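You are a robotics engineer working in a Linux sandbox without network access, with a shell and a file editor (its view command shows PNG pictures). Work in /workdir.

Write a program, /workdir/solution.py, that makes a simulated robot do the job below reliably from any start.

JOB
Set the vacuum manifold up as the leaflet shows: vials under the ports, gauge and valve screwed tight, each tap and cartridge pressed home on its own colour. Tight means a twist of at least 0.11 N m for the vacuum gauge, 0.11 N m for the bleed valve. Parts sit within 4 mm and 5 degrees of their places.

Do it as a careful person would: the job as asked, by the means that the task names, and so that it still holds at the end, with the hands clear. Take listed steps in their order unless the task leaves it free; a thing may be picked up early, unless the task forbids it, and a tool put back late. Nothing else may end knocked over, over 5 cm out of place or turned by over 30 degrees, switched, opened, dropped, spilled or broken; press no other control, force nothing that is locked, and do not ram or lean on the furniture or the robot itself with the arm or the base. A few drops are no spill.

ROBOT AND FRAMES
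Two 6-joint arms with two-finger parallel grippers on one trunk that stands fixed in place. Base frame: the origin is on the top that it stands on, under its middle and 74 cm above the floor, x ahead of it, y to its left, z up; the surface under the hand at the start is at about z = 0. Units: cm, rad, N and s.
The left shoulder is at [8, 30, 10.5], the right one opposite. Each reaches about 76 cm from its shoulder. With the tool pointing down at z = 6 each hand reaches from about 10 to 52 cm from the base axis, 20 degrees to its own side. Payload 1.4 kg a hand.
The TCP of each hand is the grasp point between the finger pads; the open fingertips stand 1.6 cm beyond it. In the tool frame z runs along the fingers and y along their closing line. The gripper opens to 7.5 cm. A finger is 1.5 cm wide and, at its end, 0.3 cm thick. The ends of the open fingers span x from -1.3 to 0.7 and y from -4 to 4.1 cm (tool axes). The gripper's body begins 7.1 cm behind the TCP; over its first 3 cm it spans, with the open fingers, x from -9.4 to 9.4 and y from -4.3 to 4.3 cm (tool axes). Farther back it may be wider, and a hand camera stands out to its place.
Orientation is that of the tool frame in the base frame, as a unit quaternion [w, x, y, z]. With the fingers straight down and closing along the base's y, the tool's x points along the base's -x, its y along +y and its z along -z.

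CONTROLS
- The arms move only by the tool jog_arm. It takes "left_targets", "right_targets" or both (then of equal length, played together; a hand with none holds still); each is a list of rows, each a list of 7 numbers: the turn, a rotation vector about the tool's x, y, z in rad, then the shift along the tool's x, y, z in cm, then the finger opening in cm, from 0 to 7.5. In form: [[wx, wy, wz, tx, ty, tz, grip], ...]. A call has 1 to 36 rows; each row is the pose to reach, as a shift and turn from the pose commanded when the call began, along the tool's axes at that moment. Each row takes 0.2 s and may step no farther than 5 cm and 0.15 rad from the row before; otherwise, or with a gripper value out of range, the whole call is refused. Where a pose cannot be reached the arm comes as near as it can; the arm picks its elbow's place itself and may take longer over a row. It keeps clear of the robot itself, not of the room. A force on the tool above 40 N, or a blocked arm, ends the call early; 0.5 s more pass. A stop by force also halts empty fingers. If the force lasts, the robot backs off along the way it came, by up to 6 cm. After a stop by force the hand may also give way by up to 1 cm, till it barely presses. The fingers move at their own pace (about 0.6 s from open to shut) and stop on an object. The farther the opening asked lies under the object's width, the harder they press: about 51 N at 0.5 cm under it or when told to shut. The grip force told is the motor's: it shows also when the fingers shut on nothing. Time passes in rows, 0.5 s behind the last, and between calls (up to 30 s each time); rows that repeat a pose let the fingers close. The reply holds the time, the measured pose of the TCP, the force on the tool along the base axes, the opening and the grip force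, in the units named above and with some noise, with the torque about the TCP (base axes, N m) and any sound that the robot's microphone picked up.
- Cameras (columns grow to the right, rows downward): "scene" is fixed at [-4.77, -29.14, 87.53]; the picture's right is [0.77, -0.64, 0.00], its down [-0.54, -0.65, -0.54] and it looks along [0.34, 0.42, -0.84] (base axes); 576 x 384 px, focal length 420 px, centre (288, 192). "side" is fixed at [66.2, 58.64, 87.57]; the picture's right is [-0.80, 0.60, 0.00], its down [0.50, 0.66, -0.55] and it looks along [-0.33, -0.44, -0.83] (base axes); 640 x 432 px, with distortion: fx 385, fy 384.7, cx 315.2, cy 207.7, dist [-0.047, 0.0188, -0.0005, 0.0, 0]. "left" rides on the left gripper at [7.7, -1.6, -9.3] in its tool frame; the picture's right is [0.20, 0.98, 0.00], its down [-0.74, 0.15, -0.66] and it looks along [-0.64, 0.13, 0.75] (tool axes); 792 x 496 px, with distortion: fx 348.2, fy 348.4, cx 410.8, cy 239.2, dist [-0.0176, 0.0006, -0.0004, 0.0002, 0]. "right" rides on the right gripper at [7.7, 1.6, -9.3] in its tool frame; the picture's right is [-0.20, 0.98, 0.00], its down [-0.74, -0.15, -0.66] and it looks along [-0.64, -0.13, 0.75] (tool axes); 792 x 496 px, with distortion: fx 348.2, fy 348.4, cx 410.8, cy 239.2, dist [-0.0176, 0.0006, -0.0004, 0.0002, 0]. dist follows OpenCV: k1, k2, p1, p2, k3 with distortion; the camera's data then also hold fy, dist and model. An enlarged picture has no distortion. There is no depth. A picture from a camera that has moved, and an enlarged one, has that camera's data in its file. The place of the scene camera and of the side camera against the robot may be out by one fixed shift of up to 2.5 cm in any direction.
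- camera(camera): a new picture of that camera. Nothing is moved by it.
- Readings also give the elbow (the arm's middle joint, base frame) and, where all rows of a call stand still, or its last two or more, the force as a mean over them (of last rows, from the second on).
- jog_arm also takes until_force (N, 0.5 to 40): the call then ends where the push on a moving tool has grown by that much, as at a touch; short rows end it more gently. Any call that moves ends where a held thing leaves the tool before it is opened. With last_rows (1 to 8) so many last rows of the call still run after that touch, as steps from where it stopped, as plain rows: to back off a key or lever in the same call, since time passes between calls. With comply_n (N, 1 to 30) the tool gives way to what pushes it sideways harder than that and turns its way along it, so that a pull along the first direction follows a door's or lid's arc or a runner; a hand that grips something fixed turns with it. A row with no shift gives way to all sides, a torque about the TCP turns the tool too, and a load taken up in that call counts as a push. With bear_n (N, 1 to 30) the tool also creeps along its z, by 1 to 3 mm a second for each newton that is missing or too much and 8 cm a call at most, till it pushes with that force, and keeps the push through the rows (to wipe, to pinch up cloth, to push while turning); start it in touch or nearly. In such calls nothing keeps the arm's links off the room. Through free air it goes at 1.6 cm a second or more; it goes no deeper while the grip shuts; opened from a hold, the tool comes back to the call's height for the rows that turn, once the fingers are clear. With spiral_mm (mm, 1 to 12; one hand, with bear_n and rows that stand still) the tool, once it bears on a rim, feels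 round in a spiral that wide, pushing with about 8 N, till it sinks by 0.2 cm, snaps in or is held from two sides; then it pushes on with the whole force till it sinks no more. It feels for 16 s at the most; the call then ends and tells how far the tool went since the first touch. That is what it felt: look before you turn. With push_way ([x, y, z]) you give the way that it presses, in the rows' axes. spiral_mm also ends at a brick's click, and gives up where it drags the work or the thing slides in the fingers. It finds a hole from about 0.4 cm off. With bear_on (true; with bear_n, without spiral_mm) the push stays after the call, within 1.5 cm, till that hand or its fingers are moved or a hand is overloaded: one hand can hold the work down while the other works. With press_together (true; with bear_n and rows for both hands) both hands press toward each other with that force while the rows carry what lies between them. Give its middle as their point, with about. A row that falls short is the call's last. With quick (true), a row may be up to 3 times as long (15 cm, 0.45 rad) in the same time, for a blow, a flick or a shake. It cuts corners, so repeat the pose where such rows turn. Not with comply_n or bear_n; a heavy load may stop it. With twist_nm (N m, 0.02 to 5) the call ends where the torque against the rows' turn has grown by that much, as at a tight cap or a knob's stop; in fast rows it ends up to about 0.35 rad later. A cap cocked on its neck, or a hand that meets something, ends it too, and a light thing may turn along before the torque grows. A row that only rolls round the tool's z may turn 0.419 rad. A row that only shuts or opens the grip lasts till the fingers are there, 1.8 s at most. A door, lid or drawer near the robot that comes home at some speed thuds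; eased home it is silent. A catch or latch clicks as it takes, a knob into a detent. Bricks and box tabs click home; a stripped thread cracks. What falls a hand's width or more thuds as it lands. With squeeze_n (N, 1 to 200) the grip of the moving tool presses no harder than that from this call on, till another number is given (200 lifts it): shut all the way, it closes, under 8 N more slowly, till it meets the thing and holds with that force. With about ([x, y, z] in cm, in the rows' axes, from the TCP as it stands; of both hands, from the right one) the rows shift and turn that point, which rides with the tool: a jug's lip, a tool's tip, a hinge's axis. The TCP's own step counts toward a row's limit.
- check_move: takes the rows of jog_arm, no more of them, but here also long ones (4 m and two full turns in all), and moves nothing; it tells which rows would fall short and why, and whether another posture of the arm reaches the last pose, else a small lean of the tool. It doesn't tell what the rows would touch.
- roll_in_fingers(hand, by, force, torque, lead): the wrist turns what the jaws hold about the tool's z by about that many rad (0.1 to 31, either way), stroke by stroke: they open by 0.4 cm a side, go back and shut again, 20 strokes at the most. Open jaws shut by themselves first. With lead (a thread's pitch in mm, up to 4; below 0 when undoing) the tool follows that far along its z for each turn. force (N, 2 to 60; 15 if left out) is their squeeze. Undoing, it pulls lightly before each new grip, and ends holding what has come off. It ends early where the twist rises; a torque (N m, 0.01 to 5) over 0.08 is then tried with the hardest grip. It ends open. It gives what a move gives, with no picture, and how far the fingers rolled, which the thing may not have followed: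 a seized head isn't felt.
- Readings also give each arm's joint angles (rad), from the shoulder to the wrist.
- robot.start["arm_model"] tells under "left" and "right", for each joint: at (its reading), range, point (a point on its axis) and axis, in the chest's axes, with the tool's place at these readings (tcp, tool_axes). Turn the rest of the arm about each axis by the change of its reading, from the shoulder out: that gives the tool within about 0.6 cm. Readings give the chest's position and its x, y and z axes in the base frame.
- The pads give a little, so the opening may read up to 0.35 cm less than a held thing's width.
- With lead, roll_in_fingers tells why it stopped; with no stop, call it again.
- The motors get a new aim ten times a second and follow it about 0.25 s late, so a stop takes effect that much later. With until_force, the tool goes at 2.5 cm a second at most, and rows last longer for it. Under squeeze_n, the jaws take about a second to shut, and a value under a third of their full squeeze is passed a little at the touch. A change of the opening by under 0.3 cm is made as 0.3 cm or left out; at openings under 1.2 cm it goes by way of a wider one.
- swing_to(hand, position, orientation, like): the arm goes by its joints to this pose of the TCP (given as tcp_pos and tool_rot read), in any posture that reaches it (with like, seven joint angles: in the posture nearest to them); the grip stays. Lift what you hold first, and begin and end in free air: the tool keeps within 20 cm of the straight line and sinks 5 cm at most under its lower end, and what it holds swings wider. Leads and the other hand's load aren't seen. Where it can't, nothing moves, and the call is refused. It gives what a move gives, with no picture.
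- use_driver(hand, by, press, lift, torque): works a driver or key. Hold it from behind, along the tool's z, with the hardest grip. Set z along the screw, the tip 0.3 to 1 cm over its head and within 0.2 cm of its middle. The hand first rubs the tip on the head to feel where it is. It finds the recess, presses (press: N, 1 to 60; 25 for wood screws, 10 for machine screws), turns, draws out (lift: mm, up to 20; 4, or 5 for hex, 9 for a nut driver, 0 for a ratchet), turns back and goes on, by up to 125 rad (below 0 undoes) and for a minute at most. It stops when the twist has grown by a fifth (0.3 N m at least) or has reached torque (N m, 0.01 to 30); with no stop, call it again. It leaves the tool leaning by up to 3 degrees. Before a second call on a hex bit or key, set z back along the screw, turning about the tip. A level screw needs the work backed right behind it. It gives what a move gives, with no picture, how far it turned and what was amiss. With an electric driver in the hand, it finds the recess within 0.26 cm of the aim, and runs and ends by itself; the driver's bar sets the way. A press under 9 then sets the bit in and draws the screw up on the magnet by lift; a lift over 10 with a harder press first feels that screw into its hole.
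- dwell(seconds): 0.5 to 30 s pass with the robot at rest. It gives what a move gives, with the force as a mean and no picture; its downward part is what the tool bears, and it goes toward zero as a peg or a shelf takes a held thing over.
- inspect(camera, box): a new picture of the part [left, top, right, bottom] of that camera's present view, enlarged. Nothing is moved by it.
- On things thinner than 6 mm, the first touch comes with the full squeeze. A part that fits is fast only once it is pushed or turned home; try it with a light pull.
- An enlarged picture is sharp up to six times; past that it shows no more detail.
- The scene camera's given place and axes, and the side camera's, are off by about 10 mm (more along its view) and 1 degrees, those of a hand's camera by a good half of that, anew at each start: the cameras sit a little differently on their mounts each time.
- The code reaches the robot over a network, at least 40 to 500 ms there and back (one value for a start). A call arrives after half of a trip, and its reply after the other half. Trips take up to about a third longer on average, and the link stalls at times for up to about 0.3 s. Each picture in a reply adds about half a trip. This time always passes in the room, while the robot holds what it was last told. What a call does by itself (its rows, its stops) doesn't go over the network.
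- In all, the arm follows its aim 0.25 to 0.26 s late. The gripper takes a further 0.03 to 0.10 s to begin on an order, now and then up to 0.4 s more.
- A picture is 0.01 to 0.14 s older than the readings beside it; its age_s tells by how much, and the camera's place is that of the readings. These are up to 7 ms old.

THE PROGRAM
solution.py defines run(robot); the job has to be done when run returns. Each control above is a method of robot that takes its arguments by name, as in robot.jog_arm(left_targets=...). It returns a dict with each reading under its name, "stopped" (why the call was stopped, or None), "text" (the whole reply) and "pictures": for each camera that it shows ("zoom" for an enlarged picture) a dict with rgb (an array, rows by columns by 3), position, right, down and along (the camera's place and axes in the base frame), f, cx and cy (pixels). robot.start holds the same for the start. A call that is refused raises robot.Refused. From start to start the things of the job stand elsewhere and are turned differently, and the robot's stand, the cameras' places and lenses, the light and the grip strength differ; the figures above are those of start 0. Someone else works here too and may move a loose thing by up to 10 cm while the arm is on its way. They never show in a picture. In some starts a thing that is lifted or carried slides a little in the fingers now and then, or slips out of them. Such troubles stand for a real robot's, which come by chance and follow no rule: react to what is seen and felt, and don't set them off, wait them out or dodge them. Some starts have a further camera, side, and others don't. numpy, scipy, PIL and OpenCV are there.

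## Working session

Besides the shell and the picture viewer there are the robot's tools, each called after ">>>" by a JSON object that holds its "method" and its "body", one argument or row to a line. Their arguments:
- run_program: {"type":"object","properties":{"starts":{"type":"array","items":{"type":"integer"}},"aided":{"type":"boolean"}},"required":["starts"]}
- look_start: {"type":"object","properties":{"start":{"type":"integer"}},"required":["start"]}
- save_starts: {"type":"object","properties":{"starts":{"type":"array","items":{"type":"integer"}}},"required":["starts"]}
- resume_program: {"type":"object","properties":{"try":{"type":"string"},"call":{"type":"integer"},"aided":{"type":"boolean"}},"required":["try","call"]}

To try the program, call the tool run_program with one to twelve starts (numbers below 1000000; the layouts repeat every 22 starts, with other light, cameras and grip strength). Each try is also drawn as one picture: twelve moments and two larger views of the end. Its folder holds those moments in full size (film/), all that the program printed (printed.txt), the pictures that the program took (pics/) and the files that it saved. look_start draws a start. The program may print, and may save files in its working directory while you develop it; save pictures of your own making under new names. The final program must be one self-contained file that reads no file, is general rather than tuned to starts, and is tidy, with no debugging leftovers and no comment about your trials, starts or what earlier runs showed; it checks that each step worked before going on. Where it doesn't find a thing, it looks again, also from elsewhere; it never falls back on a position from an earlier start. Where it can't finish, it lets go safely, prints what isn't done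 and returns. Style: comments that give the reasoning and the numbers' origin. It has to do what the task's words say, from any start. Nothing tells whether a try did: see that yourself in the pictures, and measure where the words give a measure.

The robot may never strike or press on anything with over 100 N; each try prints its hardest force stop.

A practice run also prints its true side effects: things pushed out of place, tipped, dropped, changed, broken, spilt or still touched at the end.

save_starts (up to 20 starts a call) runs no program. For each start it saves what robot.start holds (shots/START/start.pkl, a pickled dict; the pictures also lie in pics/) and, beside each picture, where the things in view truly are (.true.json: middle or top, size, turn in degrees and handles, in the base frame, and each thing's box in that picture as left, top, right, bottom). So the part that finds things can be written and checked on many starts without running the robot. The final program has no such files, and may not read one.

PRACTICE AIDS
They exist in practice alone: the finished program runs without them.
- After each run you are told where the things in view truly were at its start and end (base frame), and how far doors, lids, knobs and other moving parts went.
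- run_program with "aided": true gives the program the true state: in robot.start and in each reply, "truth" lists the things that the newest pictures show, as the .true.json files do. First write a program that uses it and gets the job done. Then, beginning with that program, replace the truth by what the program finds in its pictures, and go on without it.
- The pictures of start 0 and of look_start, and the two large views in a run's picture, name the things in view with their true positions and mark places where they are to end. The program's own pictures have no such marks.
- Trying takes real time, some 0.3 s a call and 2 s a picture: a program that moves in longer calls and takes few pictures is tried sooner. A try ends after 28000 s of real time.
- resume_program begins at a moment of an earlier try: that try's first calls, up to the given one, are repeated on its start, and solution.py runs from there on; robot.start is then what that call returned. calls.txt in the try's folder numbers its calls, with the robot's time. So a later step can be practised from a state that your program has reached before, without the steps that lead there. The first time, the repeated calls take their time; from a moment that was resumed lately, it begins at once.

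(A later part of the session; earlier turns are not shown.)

```bash
cd /workdir/src; wc -l *.py; cat g_plan.py
```

```text
   194 a_geom.py
   341 b_vision.py
   210 c_shapes.py
   165 d_calib.py
   169 e_world.py
   241 f_arm.py
   272 g_plan.py
   157 h_eyes.py
   356 i_find.py
   302 j_survey.py
   271 k_hands.py
   286 l_fit.py
   692 m_job.py
  3656 total
from f_arm import *  #dev


# ======================================================================================
# Ways through the air
# ======================================================================================

AIR, HEADROOM = 1.5, 9.5        # gap kept on the way; height kept, so that a vial that was moved is still cleared
RANDOM = np.random.default_rng(0)


def carried(arm):
    if arm.load is None:
        return None
    return np.c_[apply(inv(arm.load.grip), arm.load.balls[:, :3]), arm.load.balls[:, 3]]


def distances(side, Q):
    """Way (cm) of the hand's outer points from each posture to the next."""
    P = apply(forward(side, Q), [[0, 0, 4], [10, 0, -11], [-9, 0, -8]])
    return norm(np.diff(P, axis=0), axis=2).max(1)


def between(side, a, b, step=1.5):
    rough = a + np.outer(np.linspace(0, 1, 9), b - a)
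    return a + np.outer(np.linspace(0, 1, int(8 * distances(side, rough).max() / step) + 2), b - a)


def freedom(world, arm, Q, opening):
    gap, low = world.room(arm, Q, opening, AIR, load=carried(arm))
    return np.stack([gap, np.minimum(low, HEADROOM)], 1)


def route(world, arm, start, goal, opening):
    """Postures from start to goal that keep clear. Near its ends a way may be as tight as these are.
    Where the straight way is blocked, two random trees grow from the ends till they meet."""
    ends = freedom(world, arm, np.array([start, goal]), opening)
    at_ends = forward(arm.side, np.array([start, goal]))[:, :3, 3]
    size = np.array([1.5, 1.5, 1.2, 0.8, 0.8, 0.6])         # how much each joint moves the hand

    def advance(a, b, margin):
        """The way from a to b, and how many of its postures are clear."""
        Q = between(arm.side, a, b)
        tools = forward(arm.side, Q)
        away = norm(tools[:, None, :3, 3] - at_ends, axis=2)
        need = (ends - [0.05, 0.3] + np.maximum(away - 2, 0)[..., None] * [0.08, 0.25] * margin).min(1)
        clear = (freedom(world, arm, Q, opening) >= np.minimum(need, margin * np.array([AIR, HEADROOM])) - 0.01).all(1)
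        again, reach = inverse(arm.side, tools)     # the robot is told poses, so each must give its posture back
        clear &= (np.abs(again - Q).max(1) < 0.01) & (reach > -0.03)
        return Q, np.argmin(np.r_[True, clear[1:], False])

    def linked(a, b, margin):
        Q, count = advance(a, b, margin)
        return count == len(Q)

    if linked(start, goal, 1):
        return between(arm.side, start, goal)
    trees = [[[start]], [[goal]]]       # each node is kept as the whole way to it
    for n in range(500):
        margin = 1 if n < 120 else 0.5
        near, far = trees[n % 2], trees[1 - n % 2]
        # Most free ways have the arm raised.
        aim = start + RANDOM.uniform() * (goal - start) + RANDOM.normal([0, -0.4, -0.1, -0.1, 0, 0], 0.25 + n / 600)
        way = min(near, key=lambda way: norm((way[-1] - aim) * size)) if n % 3 else near[RANDOM.integers(len(near))]
        Q, count = advance(way[-1], np.clip(aim, Q_LOW + 0.05, Q_HIGH - 0.05), margin)
        if count < 3:
            continue
        near.append(way + [Q[min(count, 14) - 1]])
        back = min(far, key=lambda way: norm((way[-1] - near[-1][-1]) * size))
        if linked(near[-1][-1], back[-1], margin):
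            stops = (near[-1] + back[::-1])[::1 - 2 * (n % 2)]
            way = [0]
            while way[-1] < len(stops) - 1:         # skip the stops that are not needed
                way.append(next((k for k in range(len(stops) - 1, way[-1] + 1, -1)
                                 if linked(stops[way[-1]], stops[k], margin)), way[-1] + 1))
            return np.vstack([between(arm.side, stops[i], stops[j]) for i, j in zip(way, way[1:])])
    raise NoWay(f"no free way for the {arm.side} arm")


def column(world, arm, M, opening, way=EZ):
    """Postures from the tool pose M straight up (or along way), till the hand is in free air or can go no farther."""
    Q, reach = arm.model.solve(shift(np.outer(np.arange(0, 16, 0.7), way)) @ M)
    gap, low = freedom(world, arm, Q, opening).T
    worse = (reach < min(0.03, reach[0] - 0.001)) | (gap < min(gap[0] - 0.15, 0.3))
    done = (gap >= AIR) & (low >= HEADROOM)
    return Q[:min(np.argmax(np.r_[worse, True]), np.argmax(np.r_[done, True]) + 1)]


def paced(side, Q, speed):
    """The rows (0.2 s each) that run through Q at speed cm a row, with a soft start and end."""
    way = np.r_[0, np.cumsum(np.maximum(distances(side, Q), 22 * np.abs(np.diff(Q, axis=0)).max(1)))]
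    marks = [0.0]
    while marks[-1] < way[-1]:
        marks.append(marks[-1] + min(speed, 0.7 + 0.6 * marks[-1], 0.5 + 0.35 * (way[-1] - marks[-1])))
    return np.stack([np.interp(marks[1:] or [0], way, q) for q in Q.T], 1)


def travel(world, arm, M, opening=None, way=EZ):
    """Rise, cross over and come down (against way) to the tool pose M. An empty hand sets its opening aloft."""
    opening = opening if arm.load is None else None
    widest = max(arm.opening, opening or 0)
    up, down = column(world, arm, arm.tool, arm.opening), column(world, arm, M, opening or arm.opening, way)[::-1]
    across = route(world, arm, up[-1], down[0], widest)
    if opening is not None and abs(opening - arm.grip) > 0.25:
        if len(up) > 1:
            arm.follow(paced(arm.side, up, 3))
        up, arm.grip = up[-1:], float(opening)
    arm.follow(paced(arm.side, np.vstack([up, across, down]), 3.6))


def glide(world, arm, M, speed=2.0):
    """Go straight to a tool pose near by if that way is no tighter than its ends, else travel there."""
    Q = arm.line(M, 0.7)
    gap, low = freedom(world, arm, np.vstack([arm.q, Q]), arm.grip).T
    if gap.min() < min(gap[0], gap[-1], 0.6) - 0.1 or low.min() < min(low[0], low[-1]) - 0.3 or len(Q) > 30 \
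            or np.abs(np.diff(np.vstack([arm.q, Q]), axis=0)).max() > 0.25:
        return travel(world, arm, M)
    arm.follow(paced(arm.side, np.vstack([arm.q, Q]), speed))


# ======================================================================================
# Grips. A grip is the tool's pose in the thing's frame. Round parts take it from any side.
# ======================================================================================

# For each kind: the radius where it is held, heights for grips from the side and from the top, the squeeze (N).
# The deeper grips from the top are there because an upright hand reaches only 15 to 17 cm high.
HOLDS = {"tap": (0.56, [2.8, 3.05, 3.25], [2.9, 1.9], 45), "cartridge": (0.8, [2.8, 3.8, 4.8, 5.8], [], 45),
         "vial": (0.8, [4.0, 5.5, 6.8], [6.7, 5.9], 18), "valve": (1.32, [2.3, 2.7], [2.1, 1.0], 45),
         "gauge": (2.085, [2.4], [2.1, 1.0], 45), "rack": (None, [], [7.2, 5.9], 50), "cover": (None, [], [4.5], 50),
         "tank": (None, [], [TANK_TOP - 0.9], 50)}
# Where else a part can be taken to get it out of a corner: waists (radius, height), and its length.
MAKESHIFTS = {"tap": ([(0.18, 0.05)], 3.58), "cartridge": ([(0.2, 0.05), (0.8, 1.7), (0.8, 6.4)], None),
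              "vial": ([(0.8, 1.2), (0.8, 2.5)], None), "valve": ([(0.75, 0.75)], 3.17), "gauge": ([(0.75, 0.75)], 3.3)}
PAD_END = np.array([[0.74, 1.15], [0.6, TIP], [-0.3, TIP], [-0.54, 1.07], [-1.35, 0.1]])      # x, z


def leaning_grip(slant, flip, height, pad):
    """The tool leans by slant from the part's axis toward its x. pad: the pads' point (x, z) on that axis."""
    sin, cos = np.sin(slant), np.cos(slant)
    return frame([-sin, 0, -cos], flip * np.array([-cos, 0, sin]), [0, 0, height]) @ shift(-pad[0], 0, -pad[1])


class Grips:
    """Some grips, each with its pose, the width between the jaws, its cost and how far it leans from the axis."""

    def __init__(self, rows, is_round):
        self.poses, self.widths, self.costs, self.slants = (np.array(v) for v in zip(*rows))
        self.turns = turn(EZ, np.arange(24 if is_round else 1) * PI / 12)


def side_grip(slant, flip, height, past):
    """A grip from the side in which the fingers reach past the part's axis by just so much."""
    inward, pad = np.array([flip * np.cos(slant), np.sin(slant)]), np.array([0.1, 0.9])
    return leaning_grip(slant, flip, height, pad + ((PAD_END @ inward).max() - past - pad @ inward) * inward)


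def grips_for(kind):
    radius, sides, tops, _ = HOLDS[kind]
    rows = []
    for flip in (1, -1):
        if kind == "tank":      # by the middle of a wall
            walls = [turn(EZ, k * PI / 2) @ shift(0, TANK_HALF[1 - k % 2] - TANK_WALL / 2, 0) for k in range(4)]
            rows += [(wall @ leaning_grip(slant, flip, tops[0], (0, 0.3)), TANK_WALL, slant, slant)
                     for wall in walls for slant in np.radians([0, 15, 30])]
            continue
        if radius is None:
            half, y = (2.02, 1.28) if kind == "rack" else (2.48, 1.8)
            rows += [(flat(0, y, k * PI / 2) @ leaning_grip(slant, flip, h, (0, 0.3)),
                      2 * half + 0.25 if k % 2 else 1.1, slant + 1.5 * (k % 2), slant)
                     for k in range(4) for slant in np.radians([0, 10, 20, 30, 40]) for h in tops]
            # Flat grips, high on the handle, reach a plate that someone has pushed far off.
            rows += [(flat(0, y, k * PI / 2) @ leaning_grip(slant, flip, tops[0] + 0.6, (0, 0.6)),
                      2 * half + 0.25 if k % 2 else 1.1, 3 + slant, slant) for k in range(4) for slant in np.radians([48, 56, 64, 72])]
            continue
        for slant in np.radians([0, 10, 20, 30]):
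            # A deep grip that leans meets the axis farther up the pads, at the part's top.
            rows += [(leaning_grip(slant, flip, tops[0], (0.1 - 0.35 * depth, 0.65 - depth)), 2 * radius, 0.2 * depth, slant)
                     for depth in tops[0] - np.array(tops)] if tops else []
        deepest = min(radius - 0.17, 1.0)       # the bench under a lying part stops the fingers
        for slant in np.radians([42, 48, 55, 61, 68, 78, 90, 105, 120, 135]):
            end_on = kind == "tap" and slant < 1        # the hand's camera then looks along it, and tells little
            rows += [(side_grip(slant, flip, h, past), 2 * radius, 0.5 / past - 0.3 + 0.6 * end_on, slant)
                     for past in (deepest, deepest - 0.15 * (1 + (radius > 1))) for h in sides]
        waists, length = MAKESHIFTS[kind]
        rows += [(side_grip(slant, flip, h, past), 2 * r, 1.2 + 0.5 / past, slant)
                 for r, h in waists for slant in np.radians([60, 75, 90, 105, 120]) for past in (deepest, 0.3)]
        if length:      # from end to end
            rows += [(shift(0, 0, length / 2) @ turn(EX, PI / 2) @ side_grip(PI / 2, flip, 0, deepest), length, 2, PI / 2)]
        if kind in BOSSES:      # for one that stands on its head
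            rows += [(leaning_grip(slant, flip, 2.2, (0.1, 0.75)), 2 * radius, 2, slant) for slant in np.radians([128, 135, 142])]
    return Grips(rows, radius is not None)


GRIPS = {kind: grips_for(kind) for kind in HOLDS}


def present_grip(thing):
    """The grip that a thing is held in, turned about its axis so that it compares with those of GRIPS."""
    M, is_round = thing.grip, HOLDS[thing.kind][0] is not None
    M = turn(EZ, np.arctan2(M[0, 1], M[1, 1]) * is_round) @ M
    return Grips([(M, thing.width, 0, angle_between(M[:3, 2], -EZ))], is_round)


def bear_on_waist(thing, grips, width):
    """In which of these grips the shut jaws bear on nothing else, such as a flange or a lever."""
    balls = hand_balls("left", round(width, 1))
    return room_between(thing.shape.solids, apply(grips, balls[:, :3]), balls[:, 3], 0.1) > -0.1


class Options:
    """For each grip of a thing at M: the cost of its best side, the tool's pose and the opening for it, and the grip.

    The arm must reach there and lift higher. A hand that takes the thing has the thing in its way too.
    askew: let the open hand stand turned and shifted against a light part, which the jaws square up as they shut.
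    """

    def __init__(self, world, arm, thing, M, taking, lift, wanted=True, extra=None, askew=False):
        held = thing.holder is arm and not taking
        grips = present_grip(thing) if held else GRIPS[thing.kind]
        count = len(grips.poses)
        self.cost, self.opening = np.full(count, np.inf), np.zeros(count)
        self.tool, self.grip = np.zeros((2, count, 4, 4))
        style, side = (k.ravel() for k in np.meshgrid(np.flatnonzero(np.ones(count) * wanted), np.arange(len(grips.turns))))
        level = np.arctan2(M[2, 1], M[2, 0]) if len(grips.turns) > 1 else 0     # a lying part's side that is up
        local = turn(EZ, level) @ grips.turns[side] @ grips.poses[style]
        tools = M @ local
        lean = np.abs(tools[:, 2, 1])       # of the closing line: jaws that lean press a lying part aside
        keep = np.flatnonzero((tools[:, 2, 2] < (-0.6 if askew else 0.05)) & (lean < 0.45))
        draw = np.random.default_rng(0)     # the same tries each time, so that what was planned is found again
        keep = draw.choice(keep, 2500) if askew and len(keep) else keep
        style, local, tools, cost = style[keep], local[keep], tools[keep], 4 * lean[keep]
        if askew:
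            yaw, aside, roll = draw.uniform(-0.55, 0.55, (3, len(keep)))
            about, roll = shift(tools[:, :3, 3]), 0.5 * roll * np.abs(local[:, 2, 1])       # a roll is for grips on the ends
            tools = shift(aside[:, None] * tools[:, :3, 1] * [1, 1, 0]) @ about @ turn(EZ, yaw) @ inv(about) @ tools @ turn(EX, roll)
            cost += 1 + 3 * np.abs(yaw) + 2 * np.abs(aside) + 4 * np.abs(roll)
        keep = inverse(arm.side, tools)[1] > -0.1
        style, local, tools, cost = style[keep], local[keep], tools[keep], cost[keep]
        if not len(style):
            return
        Q, reach = arm.model.solve(tools, 2)
        reach = np.minimum(reach, arm.model.solve(shift(0, 0, lift) @ tools, 1)[1] + 0.03)
        # A grip that is only planned had better leave some margin, as the real one will be a little off it.
        cost += np.where(reach > 0.03, 0.12 / np.clip(reach, 0.04, 0.4) + 5 * (reach < 0.07) * (not held), np.inf)
        cost += 12 * np.maximum(-SIDES[arm.side] * Q[:, 0] - 1.45, 0)      # swung in farther, the arm is caught behind the trunk
        cost += 0 if extra is None else extra(tools, Q)
        for hand, tried in thing.failed:        # what has gone wrong once is not tried in just the same way
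            cost += 2 * (hand == arm.side) * (norm(to_twist(inv(tried) @ tools) * [8, 8, 8, 1, 1, 1], axis=1) < 2.5)
        width, gap, opening = grips.widths[style], np.full(len(style), -1.0), np.zeros(len(style))
        own = thing.shape.placed(M) if taking else []
        for w in np.unique(width):
            k = np.flatnonzero(np.isfinite(cost) & (width == w))
            balls = hand_balls(arm.side, round(w, 1))
            k = k[(apply(tools[k], balls[:, :3])[..., 2] - balls[:, 3]).min(1) > 0.05]
            if taking and len(k):
                k = k[bear_on_waist(thing, local[k], w)]
            for spare in (0.25, 0.4, 0.6, 0.9, 1.4)[:4 + askew] if taking else (0.45,):
                if not len(k):
                    break
                outer, low = world.room(arm, Q[k], w + 2 * spare, 0.8, [thing, *world.arms.values()])
                balls = hand_balls(arm.side, round(w + 2 * spare, 1))
                inner = room_between(own, apply(tools[k], balls[:, :3]), balls[:, 3], 0.8)
                now = np.minimum(inner, outer)
                better = (now > gap[k]) & (low > 0.06)
                gap[k[better]], opening[k[better]] = now[better], w + 2 * spare
                k = k[(outer > inner) & (low > 0.06)]       # these may gain by a wider opening
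        # If nothing else is left, a finger may graze something: the arm is soft, and a light part gives way.
        cost += np.where(gap > (-0.05 if held else -0.12 if askew else 0.06),
                         0.4 / (np.maximum(gap, 0) + 0.04) - 60 * np.minimum(gap, 0), np.inf)
        for k in np.argsort(-cost):
            n = style[k]
            self.cost[n], self.tool[n], self.opening[n], self.grip[n] = cost[k], tools[k], opening[k], local[k]
```

```bash
cd /workdir/src; cat k_hands.py
```

```text
from j_survey import *  #dev
from harness import trace, tw, said, truth  #dev


# ======================================================================================
# Taking things up and putting them down
# ======================================================================================

def covariance_in(M, about, covariance):
    """A covariance of twists in the frame about, as one of twists in the frame M."""
    A = adjoint(inv(M) @ about)
    return A @ covariance @ A.T


def outer_points(thing, M):
    return apply(M, thing.balls[::len(thing.balls) // 30 + 1, :3])


def is_between_jaws(arm, thing):
    """The pads give by up to 0.35 cm."""
    return max(thing.width - 0.5, 0.1) < arm.opening < thing.width + 0.3


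PAD = np.array([0, 0, 0.7])         # the middle of what the pads grip with
# How far a thing may sit in the jaws from where it was meant to (tool axes): the pads hold it best across.
IN_JAWS = spread([1.5, 4, 1.5], [0.2, 0.06, 0.2])
RAKE = 0.8          # the opening with which the fingertips sweep a part along: no part's body passes between them
Grasp = collections.namedtuple("Grasp", "cost tool opening grip width")


class Hands(Scout):
    def close_up(self, arm, P, margin):
        middle = (P.min(0) + P.max(0)) / 2
        radius = norm(P - middle, axis=1).max() + margin
        self.forget_pictures()
        return self.eyes.take(arm, middle, radius) if radius < 9 else self.eyes.take(arm)

    def sought(self, thing, M, picture, prior, far=0.0, enough=0.5, in_front=()):
        """Fit a thing to one picture. If it does not score enough where it is expected, try up to far cm round there."""
        screens = [*self.world.screens(picture, [thing]), *in_front]
        reach = min(0.1 + 2.5 * point_doubt(thing.balls[:, :3], prior), 1)
        best = fit(thing.shape, M, [picture], prior, narrowing(reach, 0.1), lambda p: screens)
        if best.score < enough and far:
            for guess in slide(thing.shape, M, picture, far, screens, 2):
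                # The slide is across the picture; the prior tells how much of it is depth.
                ray = apply(inv(M), middle_of(thing, guess)) - apply(inv(M), picture.pose[:3, 3])
                move, middle = (inv(M) @ guess)[:3, 3], shift(middle_of(thing, M)) @ pose(M[:3, :3])
                stiff = np.linalg.inv(covariance_in(middle, M, prior)[3:, 3:])
                guess = M @ shift(move - ray * (ray @ stiff @ move) / (ray @ stiff @ ray))
                result = fit(thing.shape, guess, [picture], prior, narrowing(reach, 0.1), lambda p: screens)
                best = result if result.score > best.score + 0.1 else best
        trace(f"{thing.name} {best.score:.2f} {best.seen}", picture, (thing, best.pose))  #dev
        return best

    def post(self, arm, P, solids, merit):
        """Bring a hand to where its camera shows the points P past the solids. merit(sides): what a side is worth."""
        middle = P.mean(0)
        Q, cameras = self.eyes.lookouts(arm, middle)
        Q, cameras = np.concatenate([[arm.q], Q]), np.concatenate([[arm.model.camera(arm.q)], cameras])
        rays = cameras[:, :3, 3] - middle
        worth = merit(unit(rays)) * np.minimum(28 / norm(rays, axis=1), 1) ** 0.7 - 0.05 * np.abs(Q - arm.q).max(1)
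        worth[0] *= 1.4         # staying saves a move
        k = np.flatnonzero(worth > 0)
        gap, low = self.world.room(arm, Q[k], arm.grip, 2, load=carried(arm))
        k = k[(gap >= np.where(k, 2, 1)) & (low > HEADROOM)]
        k = k[np.argsort(-worth[k] * RANDOM.uniform(0.5, 1, len(k)) * (1 + (k == 0)))[:120]]
        worth = worth[k] * self.eyes.shown(arm.side, cameras[k], P, arm.grip, [s for s in solids if s.gap(middle) < 45]).mean(1)
        for n in np.argsort(-worth)[:5]:
            if k[n] == 0 or self.go(arm, Q[k[n]], None):
                log("   post", arm.side, "stays" * int(k[n] == 0), len(Q), len(k), "worth", round(worth[n], 2), "far", round(norm(rays[k[n]])), "up", round(unit(rays[k[n]])[2], 2))  #dev
                return

    def hover(self, arm, thing, tool, opening):
        """Go to where the hand's camera shows a thing: just short of the grip, as the arm errs alike there."""
        backs = np.array([d * unit(EZ - share * tool[:3, 2]) for d in (9, 6.5, 4, 2.8) for share in (0, 0.6, 2, 20)])
        Q, reach = arm.model.solve(shift(backs) @ tool)
        gap = self.world.room(arm, Q, opening, 1, self.world.arms.values())[0]
        P, screens = outer_points(thing, thing.pose), self.world.opaque([thing])
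        shown = self.eyes.shown(arm.side, arm.model.camera(Q), P, opening, screens).mean(1)
        shown *= (reach > 0.03) & (gap > 0.05)
        k = ((shown + 0.04 * backs[:, 2] + 0.5 * gap) * (shown > 0.45)).argmax()
        if shown[k] > 0.45:
            return self.reach(arm, shift(backs[k]) @ tool, opening)
        self.park(arm.mate)
        self.post(arm, P, screens, lambda sides: sides[:, 2])

    def best_grip(self, arm, thing, costs, lift=4, extra=None):
        """The cheapest grip on a thing where it is. costs: what each of its grips will cost later on."""
        found = []
        for askew in (False, True):
            options = Options(self.world, arm, thing, thing.pose, True, lift, np.isfinite(costs), extra, askew)
            k = (options.cost + costs).argmin()
            found.append(Grasp(options.cost[k] + costs[k], options.tool[k], options.opening[k], options.grip[k],
                               GRIPS[thing.kind].widths[k]))
            stands = thing.kind not in KINDS or thing.pose[2, 2] > 0.8
            if options.cost[k] < 4.5 or stands:
                break
        return min(found, key=lambda grasp: grasp.cost)

    def grasp(self, arm, thing, costs, lift):
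        """Look at a thing closely and shut the jaws on it."""
        def chosen(extra=None):
            grasp = self.best_grip(arm, thing, costs, lift, extra)
            if np.isinf(grasp.cost):
                raise NoWay(f"no grip on the {thing.name}")
            thing.failed.append((arm.side, grasp.tool))
            return grasp

        grasp = chosen()
        self.hover(arm, thing, grasp.tool, grasp.opening)
        picture = self.close_up(arm, outer_points(thing, thing.pose), 2)
        prior = spread([3, 3, 8], [0.25, 0.25, 0.08]) if thing.kind in KINDS else spread([0.6, 0.6, 2], [0.3, 0.3, 0.08])
        result = self.sought(thing, thing.pose, picture, covariance_in(thing.pose, shift(middle_of(thing)), prior), 2)
        log("take", thing.name, arm.side, "slant", round(np.degrees(angle_between(grasp.grip[:3, 2], -EZ))), "width", grasp.width, "open", round(grasp.opening, 1), "askew", round(np.degrees(norm(to_twist(inv(thing.pose @ grasp.grip) @ grasp.tool)[:3]))), "score", round(result.score, 2), result.seen, "moved", middle_of(thing, result.pose) - middle_of(thing), "at", middle_of(thing))  #dev
        wrong = thing.colour and paint_on(thing, result.pose, [View(picture, picture.robot)]) < 0.08
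        log("   paint", thing.colour and round(paint_on(thing, result.pose, [View(picture, picture.robot)]), 2))  #dev
        # A plate that was moved by one pitch of its holes still fits by half: that calls for a second look, once.
        least = 0.38 if thing.kind in KINDS or len(thing.failed) > 1 else 0.62
        if result.score < least or result.seen < 15 or wrong:
            thing.pose = None
            raise Trouble(f"the {thing.name} is not where it was seen")
        thing.failed.pop()
        thing.pose = result.pose
        grasp = chosen(lambda tools, Q: 1.2 * np.abs(Q - arm.q).max(1))
        thing.width, arm.grip = grasp.width, grasp.opening
        self.close_on(arm, thing, grasp.tool, HOLDS[thing.kind][3])
        thing.holder, thing.grip, thing.misses, arm.load = arm, grasp.grip, 0, thing
        return grasp.tool

    def take(self, arm, thing, costs):
        arm.move(shift(0, 0, 3.5) @ self.grasp(arm, thing, costs, 4), 0.7, False)
        meant, thing.snaps = thing.grip, 0
        seen = self.look_at_load(arm)
        thing.failed.pop()
        if thing.kind not in KINDS and (not seen or norm((thing.grip - meant)[:3, 3]) > 0.9):
            self.put_back(arm)
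            raise Trouble(f"the {thing.name} has slid in the jaws")

    def close_on(self, arm, thing, tool, squeeze):
        """Lower the open jaws round a thing, to this tool pose, and shut them."""
        beside = [s for s in self.holders.solids if s.gap(tool[:3, 3]) < 3.5]       # a finger could land on these
        top = max(s.centre[2] + s.extent[2] for s in thing.solids + beside) - tool[2, 3] + TIP + 0.5
        above, spare = shift(0, 0, np.clip(top, 1.5, 4)) @ tool, (arm.grip - thing.width) / 2
        for k in range(3):
            glide(self.world, arm, above)
            arm.settle(above, PAD, min(0.4 * spare, 0.2), 4)
            arm.move(shift(0, 0, -0.05) @ tool, 0.45, False)
            miss = arm.miss(tool, PAD)
            first = miss  #dev
            if miss[2] < 0.5 + 0.4 * k:     # else a finger has landed on something, or, if so again, the joints stick
                miss = arm.settle(tool, PAD, 0.15, 3, 1.3, False)
            log("   close on", first, miss, "spare", round(spare, 2))  #dev
            if miss[2] < 0.2 and norm(miss) < 0.4:
                break
        else:
            arm.move(above, free=False)
            thing.pose = thing.pose if thing.kind in KINDS else None
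            raise Trouble(f"the jaws do not get round the {thing.name}")
        arm.set_grip(0, squeeze)
        log("   opening", arm.opening, "want", thing.width)  #dev
        if not is_between_jaws(arm, thing):
            arm.set_grip(thing.width + 2 * spare)
            arm.move(above, free=False)
            thing.pose = thing.pose if thing.kind in KINDS else None
            raise Trouble(f"the jaws have not shut on the {thing.name} as they should")

    def check_load(self, arm):
        if not is_between_jaws(arm, arm.load):
            raise Trouble(f"the {arm.load.name} is not in the jaws as it should be")

    def look_at_load(self, arm):
        """See how the thing sits in the jaws, and tell whether it was seen. If it has slid, then downward."""
        thing = arm.load
        self.check_load(arm)
        picture = self.close_up(arm, outer_points(thing, arm.tool @ inv(thing.grip)), 1.5)
        tool, best = arm.model.tool(picture.q), Fit(None, None, 0, -1)
        for slid in (0, 0.8, 1.6, 2.4, 3.2)[:3 if thing.kind in KINDS else 5]:
            if best.score < 0.6:
                result = self.sought(thing, shift(0, 0, -slid) @ tool @ inv(thing.grip), picture,
                                     covariance_in(np.eye(4), thing.grip, IN_JAWS), 1.5 * (slid == 0))
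                best = result if result.score > best.score + 0.08 else best
        log("   in hand", round(best.score, 2), best.seen, tw(to_twist(inv(tool) @ best.pose @ thing.grip)), "opening", arm.opening)  #dev
        seen = best.score > (0.35 if thing.kind in KINDS else 0.45)
        if seen:
            thing.grip = inv(best.pose) @ tool
        return seen

    def let_go(self, arm, M=None, spare=0.45):
        """Open the jaws and draw them up off the thing, which stays at M."""
        thing = arm.load
        thing.pose = arm.tool @ inv(thing.grip) if M is None else M
        arm.set_grip(thing.width + 2 * spare)
        thing.holder = arm.load = None
        self.draw_off(arm, thing)

    def draw_off(self, arm, thing):
        top = max(s.centre[2] + s.extent[2] for s in thing.solids) - arm.tool[2, 3] + TIP + 0.6
        # Straight up may be out of reach or blocked: then back along the fingers.
        best = []
        for share in (0, 0.7, 20):
            way = unit(EZ - share * arm.tool[:3, 2])
            Q, reach = arm.model.solve(shift(np.outer(np.linspace(0.4, np.clip(top, 2, 5), 8), way)) @ arm.tool)
            gap = self.world.room(arm, Q, arm.grip, 0.5)[0]
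            Q = Q[:np.argmax(np.r_[(reach < 0.01) | (gap < min(gap[0], 0.2) - 0.15), True])]
            best = Q if len(Q) > len(best) else best
        if len(best):
            arm.follow(best, False)

    def put_down(self, arm, tool, M):
        """Lay or stand the load on the bench, at M."""
        thing = arm.load
        thing.failed.append((arm.side, tool))
        self.reach(arm, shift(0, 0, 2.5) @ tool)
        self.look_at_load(arm)
        # What has slid in the jaws is to touch the bench all the same, unless the hand would do so first.
        low = self.world.room(arm, arm.model.solve(tool)[0][None], arm.opening)[1][0]
        arm.move(shift(0, 0, -min(foot_height(thing, tool @ inv(thing.grip)) + 0.1, low)) @ tool, 0.35, False)
        self.check_load(arm)
        self.let_go(arm, M)
        thing.failed.pop()

    def rakes(self, arm, thing):
        """Of many random tool poses with the fingertips at a thing's middle, those that have most room."""
        down = unit(RANDOM.normal(-EZ, [0.9, 0.9, 0.2], (20000, 3)))
        tools = frame(down, RANDOM.normal(size=down.shape), middle_of(thing) * [1, 1, 0] + 0.55 * EZ - TIP * down)
        tools = tools[(inverse(arm.side, tools)[1] > -0.05) & (np.abs(tools[:, 2, 1]) < 0.6)]
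        if not len(tools):
            return tools
        Q = arm.model.solve(tools, 2)[0]
        gap, low = self.world.room(arm, Q, RAKE, 1.5, [thing, *self.arms.values()])
        return tools[np.argsort(3 * (low < 0.1) + 3 * arm.is_cramped(Q) - gap, kind="stable")[:200]]

    def sweeps(self, arm, thing, rakes, way):
        """Tool poses from which the fingertips can sweep a thing along way, and their costs. They had best come down
        behind it, side by side. Where there is no room for that, they bear on its top and drag it."""
        ahead, rakes = unit(way), np.vstack([rakes, rakes])
        tail = ((middle_of(thing) - apply(thing.pose, thing.balls[:, :3])) @ ahead + thing.balls[:, 3]).max()
        tools = shift(np.outer(RANDOM.uniform(-tail - 1.5, 0, len(rakes)), ahead)) @ rakes
        before = inverse(arm.side, tools)[0]
        for step in (2.5 * EZ, *np.outer(np.linspace(0, 1, 5), way), way + 2.5 * EZ):
            if len(tools):
                Q, reach = arm.model.solve(shift(step) @ tools, 2)
                gap, low = self.world.room(arm, Q, RAKE, 0.5, [thing, *self.arms.values()])
                free = (reach > 0.04) & (gap > 0.1) & (low > 0.1) & ~arm.is_cramped(Q) & (np.abs(Q - before).max(1) < 0.5)
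                tools, before = tools[free], Q[free]
        balls = hand_balls(arm.side, RAKE)
        gap, aloft = (room_between(thing.solids, apply(shift(0, 0, z) @ tools, balls[:, :3]), balls[:, 3], 0.5) for z in (0, 2.5))
        rolls = norm(np.cross(ahead, thing.pose[:3, 2]))        # dragged across its axis, it rolls out from under them
        costs = np.interp(gap, [0, 0.4], [2 + 6 * rolls, 0]) + 2 * np.abs(tools[:, :3, 1] @ ahead) + 3 * np.abs(tools[:, 2, 1])
        return tools, np.where(aloft > 0.2, costs + 1 + tools[:, 2, 2], np.inf)

    def sweep(self, arm, thing, tool, way):
        """A round thing rolls as it likes, so it has to be looked for afterwards."""
        above = shift(0, 0, 2.5) @ tool
        self.reach(arm, above, RAKE)
        arm.settle(above, TIP * EZ, 0.15, 3)
        try:
            arm.move(tool, 0.4, False)
            arm.move(shift(way) @ tool, 0.35, False)
        finally:
            thing.pose = shift(way) @ thing.pose
            self.draw_off(arm, thing)

    def put_back(self, arm):
        """Leave the load just as it was found."""
        thing = arm.load
        tool = thing.pose @ thing.grip
        if norm((arm.tool - tool)[:2, 3]) > 2:
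            self.reach(arm, shift(0, 0, 2.5) @ tool)
        arm.move(shift(0, 0, -0.1) @ tool, 0.35, False)
        self.let_go(arm, thing.pose)
```

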